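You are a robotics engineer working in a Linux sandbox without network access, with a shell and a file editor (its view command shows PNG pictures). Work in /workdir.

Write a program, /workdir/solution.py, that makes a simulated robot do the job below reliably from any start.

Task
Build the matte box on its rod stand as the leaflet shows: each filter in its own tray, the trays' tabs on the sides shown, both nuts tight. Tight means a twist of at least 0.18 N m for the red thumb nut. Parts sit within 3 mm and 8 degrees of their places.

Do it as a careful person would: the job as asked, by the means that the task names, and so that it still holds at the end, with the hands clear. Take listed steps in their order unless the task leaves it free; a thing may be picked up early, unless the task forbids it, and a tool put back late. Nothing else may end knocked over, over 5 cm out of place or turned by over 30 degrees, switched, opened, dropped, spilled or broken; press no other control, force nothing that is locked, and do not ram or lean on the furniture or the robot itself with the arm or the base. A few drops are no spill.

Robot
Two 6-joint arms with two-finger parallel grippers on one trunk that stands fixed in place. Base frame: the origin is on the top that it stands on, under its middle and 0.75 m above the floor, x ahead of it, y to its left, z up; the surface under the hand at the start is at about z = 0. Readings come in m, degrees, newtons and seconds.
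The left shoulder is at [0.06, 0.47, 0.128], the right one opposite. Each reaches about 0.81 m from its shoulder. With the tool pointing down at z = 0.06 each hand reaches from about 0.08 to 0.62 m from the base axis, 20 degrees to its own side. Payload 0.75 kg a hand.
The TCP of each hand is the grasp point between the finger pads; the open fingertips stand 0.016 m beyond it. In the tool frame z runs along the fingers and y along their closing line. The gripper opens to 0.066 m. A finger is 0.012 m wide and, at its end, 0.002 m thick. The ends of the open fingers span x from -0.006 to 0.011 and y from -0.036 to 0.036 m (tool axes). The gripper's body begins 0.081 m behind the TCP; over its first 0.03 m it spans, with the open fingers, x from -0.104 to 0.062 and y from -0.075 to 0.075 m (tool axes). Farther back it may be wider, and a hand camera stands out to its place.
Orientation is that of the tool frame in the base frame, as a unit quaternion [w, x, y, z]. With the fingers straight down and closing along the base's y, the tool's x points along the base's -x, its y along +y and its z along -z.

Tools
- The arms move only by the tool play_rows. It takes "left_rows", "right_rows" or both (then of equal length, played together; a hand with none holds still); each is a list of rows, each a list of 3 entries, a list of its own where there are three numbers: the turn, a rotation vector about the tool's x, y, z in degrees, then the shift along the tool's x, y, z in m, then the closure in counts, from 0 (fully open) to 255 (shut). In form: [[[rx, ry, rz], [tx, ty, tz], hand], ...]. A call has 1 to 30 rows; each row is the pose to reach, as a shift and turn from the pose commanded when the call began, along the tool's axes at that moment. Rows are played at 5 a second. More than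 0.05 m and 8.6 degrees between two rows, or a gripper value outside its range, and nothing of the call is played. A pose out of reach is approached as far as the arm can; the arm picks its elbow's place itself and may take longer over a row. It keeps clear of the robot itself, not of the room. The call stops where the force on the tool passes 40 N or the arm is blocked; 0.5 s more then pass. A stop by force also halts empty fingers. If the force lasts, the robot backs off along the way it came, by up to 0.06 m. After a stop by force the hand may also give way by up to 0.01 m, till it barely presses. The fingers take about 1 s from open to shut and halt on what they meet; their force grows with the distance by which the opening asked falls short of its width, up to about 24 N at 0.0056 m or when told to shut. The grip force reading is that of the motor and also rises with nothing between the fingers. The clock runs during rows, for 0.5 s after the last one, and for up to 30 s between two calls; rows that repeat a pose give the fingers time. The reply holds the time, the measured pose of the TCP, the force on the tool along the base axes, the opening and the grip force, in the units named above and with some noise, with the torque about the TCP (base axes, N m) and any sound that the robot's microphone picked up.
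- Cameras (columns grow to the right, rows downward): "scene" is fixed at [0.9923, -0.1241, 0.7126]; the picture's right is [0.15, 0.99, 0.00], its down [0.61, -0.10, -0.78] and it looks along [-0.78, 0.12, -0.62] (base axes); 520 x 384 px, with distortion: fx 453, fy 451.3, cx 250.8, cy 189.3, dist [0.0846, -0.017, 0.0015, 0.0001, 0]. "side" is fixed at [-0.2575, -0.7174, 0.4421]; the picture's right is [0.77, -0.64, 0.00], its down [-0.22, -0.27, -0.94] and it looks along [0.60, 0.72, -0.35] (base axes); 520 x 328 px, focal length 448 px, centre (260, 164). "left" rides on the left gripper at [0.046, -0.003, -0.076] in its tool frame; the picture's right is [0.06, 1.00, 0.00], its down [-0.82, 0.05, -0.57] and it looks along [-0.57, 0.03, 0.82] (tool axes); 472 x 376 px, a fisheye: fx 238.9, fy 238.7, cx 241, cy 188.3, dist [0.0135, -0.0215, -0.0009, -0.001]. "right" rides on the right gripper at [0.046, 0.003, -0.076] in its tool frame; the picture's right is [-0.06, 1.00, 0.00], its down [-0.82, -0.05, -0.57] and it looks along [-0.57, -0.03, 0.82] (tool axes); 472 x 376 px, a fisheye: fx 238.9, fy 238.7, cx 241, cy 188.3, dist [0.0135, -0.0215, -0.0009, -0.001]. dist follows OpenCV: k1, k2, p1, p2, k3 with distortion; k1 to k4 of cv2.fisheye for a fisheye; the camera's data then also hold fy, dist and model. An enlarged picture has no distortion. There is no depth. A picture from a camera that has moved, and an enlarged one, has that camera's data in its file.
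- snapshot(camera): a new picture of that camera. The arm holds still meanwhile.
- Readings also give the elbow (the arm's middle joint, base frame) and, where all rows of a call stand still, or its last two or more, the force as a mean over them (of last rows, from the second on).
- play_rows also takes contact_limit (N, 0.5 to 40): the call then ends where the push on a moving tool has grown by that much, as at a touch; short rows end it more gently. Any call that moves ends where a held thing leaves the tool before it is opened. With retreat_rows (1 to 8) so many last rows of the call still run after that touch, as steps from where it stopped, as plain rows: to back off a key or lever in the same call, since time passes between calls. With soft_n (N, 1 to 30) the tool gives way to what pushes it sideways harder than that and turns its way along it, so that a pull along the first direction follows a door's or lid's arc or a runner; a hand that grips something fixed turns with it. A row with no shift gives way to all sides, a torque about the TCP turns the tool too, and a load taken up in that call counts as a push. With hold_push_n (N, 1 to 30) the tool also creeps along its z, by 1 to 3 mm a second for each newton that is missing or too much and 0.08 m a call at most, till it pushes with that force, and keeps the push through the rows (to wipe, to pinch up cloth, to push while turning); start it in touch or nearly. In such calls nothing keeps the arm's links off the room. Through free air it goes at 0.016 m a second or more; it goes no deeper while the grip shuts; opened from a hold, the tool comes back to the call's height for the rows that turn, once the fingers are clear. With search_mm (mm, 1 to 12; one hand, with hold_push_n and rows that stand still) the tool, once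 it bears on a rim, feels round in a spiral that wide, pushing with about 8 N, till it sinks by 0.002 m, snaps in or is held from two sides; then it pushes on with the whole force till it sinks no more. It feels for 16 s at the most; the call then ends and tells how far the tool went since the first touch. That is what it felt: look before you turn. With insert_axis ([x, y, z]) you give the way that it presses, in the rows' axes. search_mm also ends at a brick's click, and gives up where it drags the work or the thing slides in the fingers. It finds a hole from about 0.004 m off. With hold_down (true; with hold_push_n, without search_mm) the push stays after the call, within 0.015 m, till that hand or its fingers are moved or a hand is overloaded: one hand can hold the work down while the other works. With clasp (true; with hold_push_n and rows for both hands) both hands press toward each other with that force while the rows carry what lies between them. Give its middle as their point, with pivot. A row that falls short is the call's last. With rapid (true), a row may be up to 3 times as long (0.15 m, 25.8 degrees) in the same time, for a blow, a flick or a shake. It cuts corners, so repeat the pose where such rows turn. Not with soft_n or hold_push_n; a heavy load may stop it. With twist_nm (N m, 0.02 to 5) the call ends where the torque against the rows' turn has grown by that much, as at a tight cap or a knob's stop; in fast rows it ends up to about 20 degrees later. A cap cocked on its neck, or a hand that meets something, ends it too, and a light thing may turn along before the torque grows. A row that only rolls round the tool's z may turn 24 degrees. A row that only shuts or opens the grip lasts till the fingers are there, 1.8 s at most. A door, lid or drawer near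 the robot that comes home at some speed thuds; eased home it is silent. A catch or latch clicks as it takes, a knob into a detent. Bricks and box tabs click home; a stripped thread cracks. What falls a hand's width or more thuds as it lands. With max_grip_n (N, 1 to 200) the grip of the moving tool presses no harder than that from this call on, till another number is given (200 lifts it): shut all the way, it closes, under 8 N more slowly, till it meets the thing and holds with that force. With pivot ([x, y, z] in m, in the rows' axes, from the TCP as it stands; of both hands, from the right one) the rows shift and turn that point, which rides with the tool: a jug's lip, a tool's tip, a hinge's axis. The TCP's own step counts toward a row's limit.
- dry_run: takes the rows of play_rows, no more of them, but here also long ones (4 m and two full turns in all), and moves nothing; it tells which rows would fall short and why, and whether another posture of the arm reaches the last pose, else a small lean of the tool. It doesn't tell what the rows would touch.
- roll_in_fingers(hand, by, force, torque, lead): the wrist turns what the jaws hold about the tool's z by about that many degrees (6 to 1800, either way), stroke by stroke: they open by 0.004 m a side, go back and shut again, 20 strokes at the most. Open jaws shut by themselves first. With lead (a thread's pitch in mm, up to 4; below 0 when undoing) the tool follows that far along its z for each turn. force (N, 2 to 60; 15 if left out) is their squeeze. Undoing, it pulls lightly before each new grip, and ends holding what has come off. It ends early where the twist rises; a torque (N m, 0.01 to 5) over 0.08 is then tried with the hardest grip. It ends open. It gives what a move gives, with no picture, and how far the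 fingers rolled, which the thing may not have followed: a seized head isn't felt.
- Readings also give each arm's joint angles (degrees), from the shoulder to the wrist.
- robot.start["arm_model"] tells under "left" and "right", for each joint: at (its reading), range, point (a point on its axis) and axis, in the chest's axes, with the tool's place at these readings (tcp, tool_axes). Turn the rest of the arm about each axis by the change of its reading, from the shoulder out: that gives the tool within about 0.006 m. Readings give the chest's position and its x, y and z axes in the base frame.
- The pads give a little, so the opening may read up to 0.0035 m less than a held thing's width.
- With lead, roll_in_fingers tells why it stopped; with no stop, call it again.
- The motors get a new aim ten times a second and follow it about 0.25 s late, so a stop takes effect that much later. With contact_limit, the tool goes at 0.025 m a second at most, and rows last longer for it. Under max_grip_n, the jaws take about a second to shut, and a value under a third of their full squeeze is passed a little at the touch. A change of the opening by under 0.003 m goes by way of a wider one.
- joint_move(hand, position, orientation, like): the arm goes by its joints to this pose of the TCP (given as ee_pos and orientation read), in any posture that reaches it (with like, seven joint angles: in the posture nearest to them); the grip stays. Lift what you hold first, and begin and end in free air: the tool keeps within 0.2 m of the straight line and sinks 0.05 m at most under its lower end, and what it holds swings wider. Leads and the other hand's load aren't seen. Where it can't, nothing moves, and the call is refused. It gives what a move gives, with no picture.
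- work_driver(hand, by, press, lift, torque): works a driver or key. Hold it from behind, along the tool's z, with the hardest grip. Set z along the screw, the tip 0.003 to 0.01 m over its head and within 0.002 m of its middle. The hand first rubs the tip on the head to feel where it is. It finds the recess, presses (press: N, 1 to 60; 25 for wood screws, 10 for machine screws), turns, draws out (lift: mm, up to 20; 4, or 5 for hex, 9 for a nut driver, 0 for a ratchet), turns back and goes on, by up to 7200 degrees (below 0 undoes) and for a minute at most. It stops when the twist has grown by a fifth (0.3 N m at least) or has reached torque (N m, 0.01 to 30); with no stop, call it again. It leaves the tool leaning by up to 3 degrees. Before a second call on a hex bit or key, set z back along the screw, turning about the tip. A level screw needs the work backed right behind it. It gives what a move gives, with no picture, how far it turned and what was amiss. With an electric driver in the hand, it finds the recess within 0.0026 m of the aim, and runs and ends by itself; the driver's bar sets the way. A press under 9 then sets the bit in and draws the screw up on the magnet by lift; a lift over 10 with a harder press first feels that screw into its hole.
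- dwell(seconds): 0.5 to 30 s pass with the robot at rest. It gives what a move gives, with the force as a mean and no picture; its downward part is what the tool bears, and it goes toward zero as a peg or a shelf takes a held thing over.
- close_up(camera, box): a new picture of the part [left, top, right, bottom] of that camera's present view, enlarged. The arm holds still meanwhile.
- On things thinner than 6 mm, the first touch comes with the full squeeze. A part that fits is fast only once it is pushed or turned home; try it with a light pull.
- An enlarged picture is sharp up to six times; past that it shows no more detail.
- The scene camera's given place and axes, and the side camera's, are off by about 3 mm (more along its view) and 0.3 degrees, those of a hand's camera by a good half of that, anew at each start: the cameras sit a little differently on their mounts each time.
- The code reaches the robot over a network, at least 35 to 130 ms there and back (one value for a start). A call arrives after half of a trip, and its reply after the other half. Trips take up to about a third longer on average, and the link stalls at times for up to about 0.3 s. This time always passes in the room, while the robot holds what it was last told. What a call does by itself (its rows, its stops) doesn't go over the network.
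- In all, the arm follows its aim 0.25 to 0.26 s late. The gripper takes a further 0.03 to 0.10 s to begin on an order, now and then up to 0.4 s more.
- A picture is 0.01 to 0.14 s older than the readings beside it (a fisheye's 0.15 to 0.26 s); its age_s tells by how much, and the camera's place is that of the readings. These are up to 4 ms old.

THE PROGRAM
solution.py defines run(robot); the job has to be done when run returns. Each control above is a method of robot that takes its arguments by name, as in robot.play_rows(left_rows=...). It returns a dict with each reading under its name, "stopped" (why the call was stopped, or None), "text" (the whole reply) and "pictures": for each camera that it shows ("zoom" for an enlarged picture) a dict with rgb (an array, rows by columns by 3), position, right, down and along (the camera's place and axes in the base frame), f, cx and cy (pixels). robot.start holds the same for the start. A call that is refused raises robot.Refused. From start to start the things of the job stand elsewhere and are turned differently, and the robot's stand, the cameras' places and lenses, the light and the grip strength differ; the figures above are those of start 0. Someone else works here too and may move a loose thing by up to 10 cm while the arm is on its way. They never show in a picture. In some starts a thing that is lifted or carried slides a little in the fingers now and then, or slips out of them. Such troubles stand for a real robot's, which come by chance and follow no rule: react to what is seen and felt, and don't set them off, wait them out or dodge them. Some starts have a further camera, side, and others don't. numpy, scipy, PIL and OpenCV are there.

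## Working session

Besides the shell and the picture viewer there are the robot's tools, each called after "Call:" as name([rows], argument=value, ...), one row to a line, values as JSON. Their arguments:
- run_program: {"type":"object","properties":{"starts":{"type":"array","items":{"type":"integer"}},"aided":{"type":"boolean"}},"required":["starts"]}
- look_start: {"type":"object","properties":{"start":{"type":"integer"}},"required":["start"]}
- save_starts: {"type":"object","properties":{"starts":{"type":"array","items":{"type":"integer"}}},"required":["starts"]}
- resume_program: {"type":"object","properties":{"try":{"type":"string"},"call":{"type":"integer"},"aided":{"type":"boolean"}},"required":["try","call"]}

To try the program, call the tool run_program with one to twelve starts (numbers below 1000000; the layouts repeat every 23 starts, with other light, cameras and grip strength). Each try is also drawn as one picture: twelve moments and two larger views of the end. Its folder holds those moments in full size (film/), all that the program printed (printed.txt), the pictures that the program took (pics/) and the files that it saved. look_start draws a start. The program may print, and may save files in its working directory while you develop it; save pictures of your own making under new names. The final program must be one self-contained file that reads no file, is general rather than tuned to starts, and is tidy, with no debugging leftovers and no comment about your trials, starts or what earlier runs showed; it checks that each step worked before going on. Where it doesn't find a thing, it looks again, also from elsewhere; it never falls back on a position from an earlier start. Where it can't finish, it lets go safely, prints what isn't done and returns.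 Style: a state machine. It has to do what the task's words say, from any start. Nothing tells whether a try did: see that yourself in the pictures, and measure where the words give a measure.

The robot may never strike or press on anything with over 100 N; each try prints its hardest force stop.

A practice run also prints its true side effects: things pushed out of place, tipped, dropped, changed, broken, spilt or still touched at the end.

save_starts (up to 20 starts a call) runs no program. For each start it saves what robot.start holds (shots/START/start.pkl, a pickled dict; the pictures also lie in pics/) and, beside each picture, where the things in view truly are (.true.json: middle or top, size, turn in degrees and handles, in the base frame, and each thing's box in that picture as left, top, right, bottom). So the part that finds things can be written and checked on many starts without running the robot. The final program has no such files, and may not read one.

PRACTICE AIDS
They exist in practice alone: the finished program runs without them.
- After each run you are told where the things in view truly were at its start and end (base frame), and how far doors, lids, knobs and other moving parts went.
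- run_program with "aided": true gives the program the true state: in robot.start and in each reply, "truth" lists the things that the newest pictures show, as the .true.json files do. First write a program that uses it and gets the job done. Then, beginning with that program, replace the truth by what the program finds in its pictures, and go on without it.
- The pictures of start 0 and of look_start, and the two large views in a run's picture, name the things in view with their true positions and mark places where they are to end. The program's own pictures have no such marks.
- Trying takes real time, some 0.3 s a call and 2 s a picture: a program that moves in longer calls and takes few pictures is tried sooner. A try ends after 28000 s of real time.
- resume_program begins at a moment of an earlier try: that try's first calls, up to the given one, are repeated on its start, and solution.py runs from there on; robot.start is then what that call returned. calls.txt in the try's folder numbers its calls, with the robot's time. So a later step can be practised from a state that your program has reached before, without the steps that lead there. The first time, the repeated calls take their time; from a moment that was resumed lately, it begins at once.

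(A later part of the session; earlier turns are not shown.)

```bash
cd /workdir; cat src/i_skills.py dev/run.py dev/sim.py last.sh; tail -60 solution.py
```

```text
# ---------------------------------------------------------------- skills: taking, carrying and fitting

class Setback(Exception):
    """A step did not work out."""


def require(condition, what):
    if not condition:
        raise Setback(what)


class Hands(Planner):
    IN_HAND = ((2.5, 2.5, 2.5), (3, 3, 3))

    def go(self, arm, goal):
        require(goal is not None and self.travel(arm, goal), f"the {arm.name} arm found no way")
        self.check_hold(arm)

    def holds(self, arm):
        return max(arm.grip.thickness - 4 * MM, 0.8 * MM) < arm.width < arm.grip.thickness + 4 * MM

    def check_hold(self, arm):
        thing = self.held(arm)
        if thing is not None and not self.holds(arm):
            thing.link = thing.holder = None
            raise Setback(f"the {thing.name} slipped out of the fingers")

    # ---- measuring

    def measure(self, arms, spreads, spots=None, radius=0.018):
        """Fits the hands and some things to wide pictures and to close-ups of spots on the first thing."""
        things = list(spreads)
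        first = things[0]
        wide = [self.orient(arm) for arm in arms]
        for picture in wide:
            picture.bodies = self.bodies(things)
        for thing, spread in spreads.items():
            thing.link.trust(spread)
        Fit(wide, (6, 4, 2.5, 1.5), 5)
        close = []
        for picture in wide:
            if spots is None:
                close.append(self.close_up(picture.arm, apply(first.T, first.shape.points), things))
            for spot in apply(first.T, spots) if spots is not None else ():
                if not picture.hidden(around(spot, 6 * MM)).all():
                    close.append(self.close_up(picture.arm, around(spot, radius), things))
        close = [picture for picture in close if picture is not None]
        fit = Fit(wide + close, (8, 5, 3, 1.5, 1), 7)
        fit.share, count = fit.support(first.shape, width=1.6)
        note("measure", first, fit, wide + close)
        if fit.share > 0.5 and count > 15:
            self.learn(fit)
        else:
            fit.share = 0.0
            for link in fit.columns:
                link.T = link.expected
        for thing in things:
            thing.link.trust(None)
        return fit.share > 0

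    # ---- taking and leaving

    def reach(self, arm, T, back):
        """Comes straight to a pose from a short way off, with a correction on the way."""
        before = shift(*back) @ T
        require(self.slide(arm, before, rest=False), "the hand was stopped on its way in")
        error = pose_error(arm.T, before)
        self.correct(arm, error)
        self.slide(arm, T, step=0.005)
        note("reach", error / UNITS, pose_error(arm.T, T) / UNITS)
        return gap(arm.T, T)[0] < 3.5 * MM

    def take(self, arm, thing, grip, spread):
        """Closes the hand on a thing. Tells whether the thing was where it was expected."""
        start = arm.posture_for(thing.T @ grip.T @ shift(0, 0, -BACK_OFF), exact=False)
        require(start is not None, f"the {thing.name} is out of reach")
        roomy = self.obstacles(arm).clearance(arm.parts(start, OPEN)[:2]) > 8 * MM
        self.grip(arm, OPEN if roomy else grip.opening)
        self.go(arm, start)
        if not self.measure([arm], {thing: spread}):
            return False
        self.grip(arm, grip.opening)
        T = thing.T @ grip.T
        self.slide(arm, T @ shift(0, 0, -BACK_OFF))
        if self.reach(arm, T, -0.022 * T[:3, 2]):
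            arm.grip = grip
            self.grip(arm, 0.0)
            note("gripped", arm.width, pose_error(arm.T, T) / UNITS)
            if self.holds(arm):
                thing.put(thing.T, arm)
                thing.link.T[1, 3] -= (thing.link.T @ grip.T)[1, 3]
                thing.firm = False
                return True
        self.withdraw(arm, grip.opening)
        raise Setback(f"the fingers missed the {thing.name}")

    def lift(self, arm, height):
        self.slide(arm, shift(0, 0, height) @ arm.T)
        self.check_hold(arm)

    def withdraw(self, arm, width):
        """Opens the fingers and draws the hand back along them."""
        thing = self.held(arm)
        if thing is not None:
            thing.put(thing.T)
        self.grip(arm, width)
        self.slide(arm, arm.T @ shift(0, 0, -BACK_OFF))

    def tool_for(self, thing, T):
        return T @ inv(thing.link.T)

    def set_down(self, thing, T):
        arm = thing.holder
        self.go(arm, arm.posture_for(self.tool_for(thing, shift(0, 0, 0.03) @ T), exact=False))
        self.measure([arm], {thing: self.IN_HAND})
        self.reach(arm, self.tool_for(thing, shift(0, 0, -1.5 * MM) @ T), 0.012 * UP)
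        self.check_hold(arm)
        self.withdraw(arm, arm.grip.opening)

    # ---- fitting a part into its seat

    def watch(self, seat, arm):
        """Brings this arm's camera to where it sees the part meet its guides."""
        thing, worker = seat.thing, seat.thing.holder
        spots = apply(seat.above(seat.entry), seat.mates)
        seen = np.vstack([around(spot, 5 * MM) for spot in spots])
        low = worker.posture_for(self.tool_for(thing, seat.above(seat.drop)), exact=False)
        side = np.sign(arm.kin.shoulder[1])
        wishes = [(-side * azimuth, dip, distance, 0) for distance in (0.17, 0.2, 0.24, 0.29, 0.35)
                  for azimuth, dip in ((55, 45), (70, 45), (40, 45), (55, 30), (85, 45), (70, 30), (40, 30), (90, 30), (110, 35))]
        goal = self.view_posture(arm, spots.mean(0), wishes, seen, avoid=[] if low is None else self.moving(worker, low))
        if goal is not None:
            self.grip(arm, OPEN)
        return goal is not None and self.travel(arm, goal)

    def fit_in(self, seat):
        """Lines the held part up over its guides and lowers it into them."""
        thing, arm = seat.thing, seat.thing.holder
        self.go(arm, arm.posture_for(self.tool_for(thing, seat.above(seat.entry + 0.022)), exact=False))
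        eyes = [arm] + [self.other(arm)] * self.watch(seat, self.other(arm))
        slack = {} if seat.host is self.stand else {seat.host: (0.5, 0.4)}
        require(self.measure(eyes, {thing: self.IN_HAND, **slack}, seat.mates), f"the {thing.name} wasn't seen in the hand")

        def tool(height, aside=(0, 0)):
            return self.tool_for(thing, seat.above(seat.entry + height) @ shift(*aside))

        way = np.where(arm.posture_for(tool(0)) >= arm.posture_for(tool(0.01)), 1, -1)
        back = 6 * MM * UP
        for attempt in range(4):
            for _ in range(2):
                self.follow(arm, self.run_up(arm, tool(2.5 * MM), way, back), exact=True)
                note("hover", seat.offset(seat.entry + 2.5 * MM).ravel() / MM, pose_error(arm.T, tool(2.5 * MM)) / UNITS)
                self.correct(arm, pose_error(arm.T, tool(2.5 * MM)))
            self.measure(eyes, {thing: (1, 1), **slack}, seat.mates)
            for _ in range(3):
                self.follow(arm, self.run_up(arm, tool(2.5 * MM), way, back), exact=True)
                error = pose_error(arm.T, tool(2.5 * MM))
                offset = seat.offset(seat.entry + 2.5 * MM)
                note("hover", offset.ravel() / MM, error / UNITS)
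                if (np.abs(offset[:, :2]) < 0.6 * seat.play).all():
                    break
                self.correct(arm, error)
            self.follow(arm, [arm.posture_for(tool(h * MM)) for h in (1.5, 0.5, -0.5, -2, -4, -6)], exact=True, rest=False)
            offset = seat.offset(seat.entry)
            note("pushed", offset.ravel() / MM)
            if offset[:, 2].max() < -2.5 * MM:
                break
        else:
            raise Setback(f"the {thing.name} didn't enter its guides")
        self.slide(arm, self.tool_for(thing, seat.above(seat.drop - 3 * MM * (seat.drop == 0))), step=0.008, rest=False)
        note("down", seat.offset().ravel() / MM)
exec(open('/workdir/dev/cal2.py').read())
import time,traceback
def log(*a):
    with open('log.txt','a') as f: print(*[np.round(x,2) if isinstance(x,(np.ndarray,float,np.floating)) else x for x in a],file=f)
class Spy:
    """numbers and logs the calls"""
    def __init__(s,r): s.r=r; s.start=r.start; s.Refused=r.Refused; s.n=0; s.calls=[]; s.truth={}; s.take(r.start)
    def take(s,rep):
        seen={}
        for t in rep.get('truth') or []: seen[t['name']+('2' if t['name'] in seen else '')]=t
        s.truth.update(seen)
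    def __getattr__(s,name):
        def f(**kw):
            rep=getattr(s.r,name)(**kw); s.n+=1; s.take(rep)
            if kw.get('camera') in('scene','side'): EXTRA.setdefault('fixed',[]).append((name,kw,rep['pictures']))
            s.calls.append((name,kw,{k:v for k,v in rep.items() if k not in('pictures',)}))
            if rep.get('stopped'): log('   #',s.n,name,'STOPPED',rep['stopped'])
            return rep
        return f
SHOTS=[]; EXTRA={}
def keep(p,tag,save=True):
    if p is None: return
    SHOTS.append(dict(tag=tag,arm=p.arm.name,data=p.data,tool=p.tool.T.copy(),mount=p.arm.mount.T.copy(),width=p.arm.width,q=p.arm.now.copy(),
        quality=getattr(p,'quality',None),base=p.arm.base.copy(),offsets=p.arm.offsets.copy(),
        things={t.name:(t.holder.name if t.holder else None,t.T.copy()) for t in W.things}))
    if save: Image.fromarray(overlay(p,1.5 if p.model else 1.5,label=tag)).save('ov%03d.png'%(len(SHOTS)-1))
def tboard(w,name):
    t=w.robot.truth; b=t['matte box kit board']['centre']
    return shift(-b[0],-b[1],-0.011)@tpose(t[name])
def harness(body):
    def run(robot):
        global W
        spy=Spy(robot); W=globals().get("Builder",Hands)(spy); t0=time.time()
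        try: body(W)
        except Exception: log(traceback.format_exc()); print(traceback.format_exc()[-600:])
        log('END real %.0f s, robot %.0f s, calls %d'%(time.time()-t0,W.reply.get('time',0),spy.n))
        pickle.dump(dict(shots=SHOTS,calls=spy.calls,start=spy.start,extra=EXTRA),open('recs.pkl','wb'))
    return run
def begin(w):
    for a in w.arms: w.fit_mount(a)
    w.rebase(w.find_board()[0])
def true_things(w):
    for t,n in((w.housing,'filter housing'),(w.hood,'lens hood'),(w.flag,'top flag'),(w.nuts[0],'red thumb nut'),(w.nuts[1],'red thumb nut2')):
        if n in w.robot.truth: t.put(tboard(w,n))
def go(w,arm,q,tag=''):
    if q is None: log(tag,'no posture'); return False
    t0=time.time(); ok=w.travel(arm,q)
    log(tag,arm.name,'travel',ok,'dq',(arm.now-q)/DEG,'err',pose_error(arm.T,arm.pose_at(q))/UNITS,'%.1fs'%(time.time()-t0)); return ok
def orient(w,arm,tag,fitted=()):
    before=arm.tool.T.copy(); sp=arm.spread; p=w.orient(arm); keep(p,tag)
    log('  orient',len(SHOTS)-1,tag,p.sure,p.quality,'spread',np.array(sp),'moved',pose_error(before,arm.tool.T)/UNITS,'offs',arm.offsets/DEG,'base',tw(inv(arm.base)))
    return p
def ball(P,r): return np.array(P)+r*np.vstack([np.eye(3),-np.eye(3)])
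def photo(w,arm,P,az,dip,d,radii,tag,fitted=(),margin=0.02):
    wishes=[(az+da,dip+dd,d+e,ro) for e in(0,.03,.06) for dd in(0,8,16) for da in(0,-12,12) for ro in (0,)]
    if not go(w,arm,w.view_posture(arm,np.array(P),wishes,margin=margin),'%s %d %d'%(tag,az,dip)): return
    orient(w,arm,tag,fitted)
    for r in radii:
        P2,r=(r if isinstance(r,tuple) else (P,r))
        keep(w.close_up(arm,ball(P2,r),fitted),tag+' zoom')
def recs(n,s): return pickle.load(open('/workdir/runs/%03d_start%d/recs.pkl'%(n,s),'rb'))
def raw(sh,ks,scale=1.0,gamma=0.65,cols=4,out='/workdir/view/a.png'):
    ims=[]
    for k in ks:
        im=(255*(np.asarray(sh[k]['data']['rgb'])/255.)**gamma).astype(np.uint8); im=cv2.resize(im,None,fx=scale,fy=scale,interpolation=cv2.INTER_AREA)
        cv2.putText(im,'%d %s'%(k,sh[k]['tag']),(3,12),cv2.FONT_HERSHEY_SIMPLEX,0.42,(255,255,0),1,cv2.LINE_AA); ims.append(im)
    sheet(ims,out,cols)
def fixed_bodies():
    B=[Body(BOARD,[]),Body(STAND,[Link(on_board(-110,-5))])]
    for y,a,s,r in((150,-90,TRAY,TRAY_RACK),(208,90,TRAY,TRAY_RACK),(262,-90,FILTER,FILTER_RACK),(312,-90,FILTER,FILTER_RACK)):
        B+=[Body(s,[Link(on_board(-160,y,a))]),Body(r,[Link(on_board(-160,y,a))])]
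    return B
def mkpics(sh,ks,extra,spread=(2.5,0.5),fixed=True):
    links={}; out=[]
    for k in ks:
        s=sh[k]; j=k
        while sh[j]['tag'].endswith('zoom'): j-=1
        if j not in links: links[j]=Link(sh[j]['tool'],spread)
        l=links[j]; d=Link(inv(sh[j]['tool'])@s['tool']) if j!=k and gap(sh[j]['tool'],s['tool'])[0]<0.0 else Link(np.eye(4))
        fing=[Body(FINGERS[u],[l,Link(shift(0,u*s['width']/2,0))],False) for u in SIDES]
        p=Picture(s['data'],[l,d,Link(s['mount'])],(fixed_bodies() if fixed else [])+extra+fing); p.k=k; out.append(p)
    return out

def show(w,arm,tag=''):
    r=w.reply; n=arm.name
    log('  ',tag,'#',w.robot.n,'T',tw(arm.T)[:3],'w %.1f'%(arm.width*1000),'g',arm.squeeze,'F',r.get(n+'_mean force',r[n+'_ft_force']),'M',r[n+'_wrist_torque'],'t',r.get('time'))
def text(w): 
    t=w.reply['text']; log('   TEXT',' | '.join(l for l in t.split('\n') if not l.startswith(('left_','right_','chest','time'))))
PINCH=np.array([4.2,0,13])*MM
def grasp(point,closing,approach):
    z,y=unit(approach),unit(closing); R=np.c_[np.cross(y,z),y,z]
    return pose(R,np.array(point)*MM-R@PINCH)
def locate(w,arm,thing,spread,tag='loc'):
    p=orient(w,arm,tag); T0=thing.T.copy()
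    z=w.close_up(arm,apply(thing.T,thing.shape.points),[thing]); p.bodies=w.bodies([thing]); thing.link.trust(spread)
    Fit([p],(4,2.5,1.5),5); f=Fit([p,z],(10,6,3,1.5,1),7); w.learn(f); keep(z,tag+' zoom')
    log('  locate',thing.name,f.support(thing.shape),'moved',pose_error(T0,thing.T)/UNITS,'sd',f.spread(thing.link))
    thing.link.trust(None)
def note(*a):
    if a[0]=='measure':
        _,first,fit,pics=a; k0=len(SHOTS)
        for p in pics: keep(p,first.name+(' zoom' if p.model is None else ''))
        log('  measure',first.name,'#%d'%W.robot.n,'pics %d-%d'%(k0,len(SHOTS)-1),[p.quality for p in pics if p.model],'share %.2f'%fit.share,'moved',tw(inv(first.link.expected)@first.link.T),'sd',fit.spread(first.link) if first.link in fit.columns else None)
    else: log('  ',a[0],'#%d'%W.robot.n,*a[1:])
def verdict(w,thing,name):
    t=w.robot.truth.get(name); 
    if t: log('TRUTH',name,tw(tboard(w,name))[[0,1,2,5]],'tilt',t['tilt'],'believed',tw(thing.T))
exec(open('/workdir/dev/run.py').read())
class FakeRobot:
    def __init__(s,n): s.start=pickle.load(open(f'/workdir/shots/{n}/start.pkl','rb'))
def fake(n,cls=None):
    w=(cls or World)(FakeRobot(n)); t=truth(n); b=t['matte box kit board']['centre']; B=shift(b[0],b[1],0.011)
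    w.rebase(inv(B)); w.B=B
    for th,nm in((w.housing,'filter housing'),(w.hood,'lens hood'),(w.flag,'top flag'),(w.nuts[0],'red thumb nut'),(w.nuts[1],'red thumb nut2')):
        if nm in t: th.put(inv(B)@tpose(t[nm]))
    return w
#!/bin/bash
# prints the log of the newest run (optional start)
d=$(ls -d /workdir/runs/*_start${1:-*} | tail -1); echo $d; cat $d/log.txt
exec(open('/workdir/dev/run.py').read())
def body(w):
    begin(w); L,R=w.arms
    orient(w,L,'start'); orient(w,R,'start')
    cells=np.array(list(product(np.arange(-310,120,30),np.arange(-400,401,30),[15])))*MM
    cells=cells[np.min([t.shape.distance(apply(inv(t.T),cells)) for t in w.things if t is not w.board],0)>0.005]
    o=w.orient
    def spy(arm):
        b=arm.tool.T.copy(); p=o(arm); keep(p,'scan'); log('scan',len(SHOTS)-1,arm.name,p.quality,tw(arm.T)[:3].round(),'moved',pose_error(b,arm.tool.T)/UNITS); return p
    w.orient=spy; t0=time.time(); w.scan(cells); w.orient=o; log('scan took',time.time()-t0)
    EXTRA['truth']=dict(w.robot.truth)
    true_things(w)
    for arm,side in((R,1),(L,-1)):
        w.park(w.other(arm))
        for P,az,dip,d,ro in(((-.11,.05,.03),60,60,.25,0),((-.11,.05,.03),90,35,.25,0),((-.11,.05,.03),20,75,.25,0),((-.13,.1,.05),45,40,.2,40),((-.13,.1,.05),45,60,.22,-40),((-.13,.05,.05),130,60,.25,0),((-.11,.0,.05),60,85,.2,0),((-.13,.15,.05),75,25,.3,0),((-.13,.15,.05),0,50,.25,0)):
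            q=w.view_posture(arm,np.array(P),[(side*az,dip,d+e,ro) for e in(0,.04,.08)])
            if q is not None and w.travel(arm,q): orient(w,arm,'flex')
run=harness(body)
```

View /workdir/start0/pics/000_scene.png

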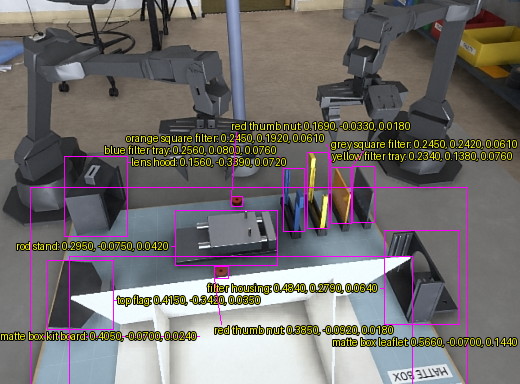

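```bash
cd /workdir; cat dev/cal2.py | head -20; cat dev/v.py; cat dev/t_plan.py; ls runs | tail -30; ls runs/020_start0; cat runs/020_start0/log.txt | cut -c1-220
```

```text
exec(open('/workdir/dev/v.py').read())
def shapecal(pics,builder,p,fixed=(),widths=(6,4,3,2,1.5,1,1),sig=2.0,spacing=5,quiet=False):
    """pics: Pictures whose bodies carry .key ; builder(p)-> {key:Shape}"""
    names=[k for k in p if k not in fixed]; p=dict(p); p0=dict(p)
    def put(shapes):
        for q in pics:
            for b in q.bodies:
                if getattr(b,'key',None) in shapes: b.shape=shapes[b.key]
    for width in widths:
        shapes=builder(p); put(shapes)
        pert=[builder({**p,n:p[n]+0.01}) for n in names]
        def ends(sh,src):
            A=[];B=[]
            for k,i,j,s0,s1 in src:
                if k<0: a,b=np.array(sh.lines[int(i)])*MM
                else: a,b=sh.pieces[int(k)].points[[int(i),int(j)]]
                A.append(a+s0*(b-a));B.append(a+s1*(b-a))
            return np.array(A),np.array(B)
        D={}
        for key,sh in shapes.items():
import glob,json,pickle,os,sys
for f in sorted(glob.glob('/workdir/src/*.py')): exec(compile(open(f).read(),f,'exec'))
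from PIL import Image
np.set_printoptions(precision=3,suppress=True,linewidth=180)
def load(f):
    d=json.load(open(f[:-4]+'.json')); d['rgb']=np.array(Image.open(f).convert('RGB')); return d
def rundir(n): return glob.glob('/workdir/runs/%03d_*'%n)[0]
def pic(n,k): return load(glob.glob(rundir(n)+'/pics/%03d_*.png'%k)[0])
def overlay(p,scale=2,gamma=0.7,spacing=4,label=''):
    im=(255*(p.rgb/255.)**gamma).astype(np.uint8); im=cv2.resize(im,None,fx=scale,fy=scale,interpolation=cv2.INTER_CUBIC)
    for m in marks_of([p],spacing):
        m.scan(4); off,sure=m.match(1.2)
        for (u,v),o,s,ol in zip(m.origin,off,sure,m.outline):
            col=(0,255,0) if abs(o)<1.2 and s>0.25 else (255,0,0) if ol else (255,0,255)
            cv2.circle(im,(int(((u+.5)*scale-.5)*16),int(((v+.5)*scale-.5)*16)),8 if scale<1.5 else 14,col,-1,cv2.LINE_AA,4)
    if label: cv2.putText(im,label,(3,12),cv2.FONT_HERSHEY_SIMPLEX,0.42,(255,255,0),1,cv2.LINE_AA)
    return im
def sheet(ims,out='/workdir/view/a.png',cols=3):
    W=max(i.shape[1] for i in ims);H=max(i.shape[0] for i in ims); cols=min(cols,len(ims))
    o=np.zeros((H*((len(ims)+cols-1)//cols),W*cols,3),np.uint8)
    for k,i in enumerate(ims): o[(k//cols)*H:(k//cols)*H+i.shape[0],(k%cols)*W:(k%cols)*W+i.shape[1]]=i
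    Image.fromarray(o).save(out)
def truth(start):
    seen={}
    for f in glob.glob(f'/workdir/shots/{start%23}/pics/*.true.json'):
        for t in json.load(open(f))['things']: seen[(t['name'],tuple(t['centre']))]=t
    out={}
    for (n,c),t in sorted(seen.items()): out[n if n not in out else n+'2']=t
    return out
def tpose(t): return shift(*t['centre'])@turn('z',t['yaw'])@shift(0,0,-t['size'][2]/2)
exec(open('/workdir/dev/sim.py').read())
def d(l): return '--' if l.grip is None else '%s%s%+d:%.0f%s'%(l.arm.name[0],'' if l.kind=='fit' else '>'+l.kind[0],l.grip.leaning,l.merit,'(%d,%d,%d)'%(*(l.goal[:2,3]/MM),heading(l.goal)) if l.kind!='fit' else '')+(' %+d f%d'%(l.then.grip.leaning,abs(wrap(heading(l.then.goal)+90))>90) if l.then else '')
for n in eval(sys.argv[1]):
    w=fake(n,Planner); t0=time.time(); out=[]
    if 'top flag' in truth(n): w.flag.put(lying(FLAG,turn('z',heading(w.flag.T))@turn('y',truth(n)['top flag']['tilt']),*apply(w.flag.T,[0,0,.024])[:2]))
    for t in w.nuts: t.put(lying(NUT,np.eye(4),*t.T[:2,3]))
    for seat in seats_of(w):
        for k in range(2):
            l=w.plan(seat); out.append(seat.thing.name[:3]+' '+d(l))
            if l.kind!='rest': break
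            seat.thing.put(l.goal)
        seat.thing.put(seat.T)
    print(n,np.round(w.B[:2,3]*1000),'|'.join(out),'%.0fs'%(time.time()-t0),flush=True)
008_start7
008_start8
008_start9
009_start3
010_start0
010_start15
010_start19
010_start5
010_start6
010_start7
010_start8
010_start9
011_start0
011_start12
011_start16
012_start0
012_start12
013_start12
014_start12
015_start0
016_start0
017_start0
017_start12
018_start0
019_start0
020_start0
021_start23
021_start24
021_start25
021_start26
calls.txt
film
film.png
log.txt
ov000.png
ov001.png
ov002.png
ov003.png
ov004.png
ov005.png
ov006.png
ov007.png
ov008.png
ov009.png
ov010.png
ov011.png
ov012.png
ov013.png
ov014.png
ov015.png
ov016.png
ov017.png
pics
printed.txt
recs.pkl
solution.py
  orient 0 start True (0.75, 281) spread [20.58  4.14] moved [13.95 -3.68  0.25 -1.94  2.93 -0.17] offs [ 1.25 -0.05 -0.1  -2.83  0.09  0.05] base [400.85 -60.81  10.93   0.    -0.     1.51]
  orient 1 start True (0.85, 189) spread [22.78  4.17] moved [ 5.15 -0.37  3.25 -2.36  0.08 -4.57] offs [ 0.97  0.25 -0.81 -1.85  1.64  3.34] base [401.23 -64.75  10.29   0.02   0.02   2.3 ]
stand -60 60 left travel True dq [ 0.17 -0.29  0.21  0.12  0.05  0.04] err [-1.24 -1.87 -1.13 -0.01  0.13 -0.14] 4.2s
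  orient 2 stand True (0.8, 288) spread [4.98 0.73] moved [-6.03 -2.26  3.9  -0.85 -2.61 -0.07] offs [-0.25  0.15 -0.52 -1.76 -0.68 -1.85] base [404.18 -66.6   10.34   0.09  -0.01   2.12]
lean 36 12.12
  measure housing #13 pics 3-4 [(0.8, 40)] share 0.94 moved [ -6.77 -11.68  -1.23  -1.13   1.01  -0.75] sd [1.6  0.87 0.89 0.33 0.43 0.59]
   reach #17 [-1.6   0.18  0.84  0.37 -0.27 -0.15] [ 1.57 -1.81  0.67 -0.41 -0.19  0.02]
   gripped #18 0.0 [ 1.85 -0.58  0.58  0.07 -0.33 -0.16]
True
   lifted # 19 T [ 62.38 344.71 145.5 ] w 4.0 g 24.1 F [1.5, -0.8, -2.8] M [-0.12, 0.0, 0.01] t 35.4
  measure housing #21 pics 5-6 [(0.9, 30)] share 0.76 moved [ 1.65  7.39 -1.39  1.32 -1.11  0.08] sd [0.13 0.17 0.13 0.09 0.09 0.07]
  measure housing #24 pics 7-8 [(0.77, 57)] share 0.95 moved [-0.67 -1.41  1.85 -1.28  0.53  0.21] sd [0.11 0.15 0.1  0.08 0.08 0.05]
   reach #26 [ 2.28  0.75 -6.83  0.58  0.25 -0.14] [ 2.85  4.21 -9.53  1.53  0.14  0.19]
lean 0 15.0
stand 60 60 right travel True dq [ 0.2   0.1  -0.3   0.08  0.19 -0.07] err [ 1.17 -1.33 -0.93 -0.04 -0.06 -0.27] 3.0s
  orient 9 stand True (0.77, 222) spread [3.56 0.74] moved [ 1.76 -0.04  1.07 -0.79  0.9  -0.07] offs [ 0.58  0.35 -1.   -1.66  2.2   3.61] base [402.53 -67.85  10.22   0.11  -0.01   1.72]
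TRUTH filter housing [-113.  -16.   48. -179.] tilt 14 believed [-112.63  -31.67   50.42   -0.22    2.39  179.8 ]
  measure housing #35 pics 10-11 [(0.78, 92)] share 0.59 moved [ 2.31 -7.64  1.67 -2.54 -0.82  0.78] sd [0.26 0.28 0.46 0.19 0.19 0.1 ]
   reach #39 [ 0.72 -1.19  0.75 -0.13  0.02  0.03] [-0.39  1.66 -0.83  0.19  0.03 -0.08]
   gripped #40 0.0 [-0.42  1.53 -0.88  0.14  0.06 -0.09]
True
   lifted # 41 T [-123.47  -32.31  201.54] w 4.2 g 24.2 F [2.4, 3.3, -0.7] M [-0.1, 0.05, 0.03] t 79.3
  measure housing #46 pics 12-13 [(0.77, 232), (0.72, 241)] share 0.95 moved [  1.13 -22.59  -0.71 -12.55  -0.47   0.44] sd [0.16 0.2  0.25 0.13 0.1  0.1 ]
   hover #47 [ 0.41 -0.2  -2.16  0.34 -0.2  -2.19] [ 0.1   0.03  2.05  0.17 -0.03 -0.07]
   hover #48 [-0.26 -0.68  0.32 -0.17 -0.68  0.35] [ 0.82 -0.43 -0.42  0.11  0.03  0.1 ]
  measure housing #50 pics 14-15 [(0.86, 187), (0.72, 229)] share 0.95 moved [ 0.22 -0.35 -0.2  -0.23 -0.15 -0.11] sd [0.17 0.2  0.25 0.12 0.11 0.1 ]
   hover #51 [ 0.62 -1.03  0.18  0.54 -1.03 -0.25] [ 0.07  0.34 -0.03  0.12 -0.44 -0.08]
   hover #52 [ 0.53  0.37 -0.56  0.62  0.37 -0.53] [-0.24  0.63  0.57 -0.03  0.03  0.09]
   hover #53 [-2.02  0.32  0.44 -2.15  0.32  0.56] [-0.17 -1.68 -0.35 -0.2   0.13 -0.14]
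   pushed #54 [ 0.8  -1.   -7.14  0.69 -1.   -7.25]
   down #55 [ 0.24  0.17 -0.95  0.21  0.17 -0.95]
   down # 55 T [-106.81    1.89  157.16] w 4.0 g 23.5 F [-0.05, 1.23, 5.28] M [-0.07, 0.28, 0.0] t 110.5
  measure housing #59 pics 16-17 [(0.74, 239)] share 0.95 moved [ 0.72  0.31 -0.31 -0.28 -0.22  0.52] sd [0.19 0.18 0.2  0.11 0.13 0.1 ]
TRUTH filter housing [-110.   13.   40.  -89.] tilt 0 believed [-109.5    12.36   40.69   -0.32    0.12  -89.44]
END real 182 s, robot 114 s, calls 59
```

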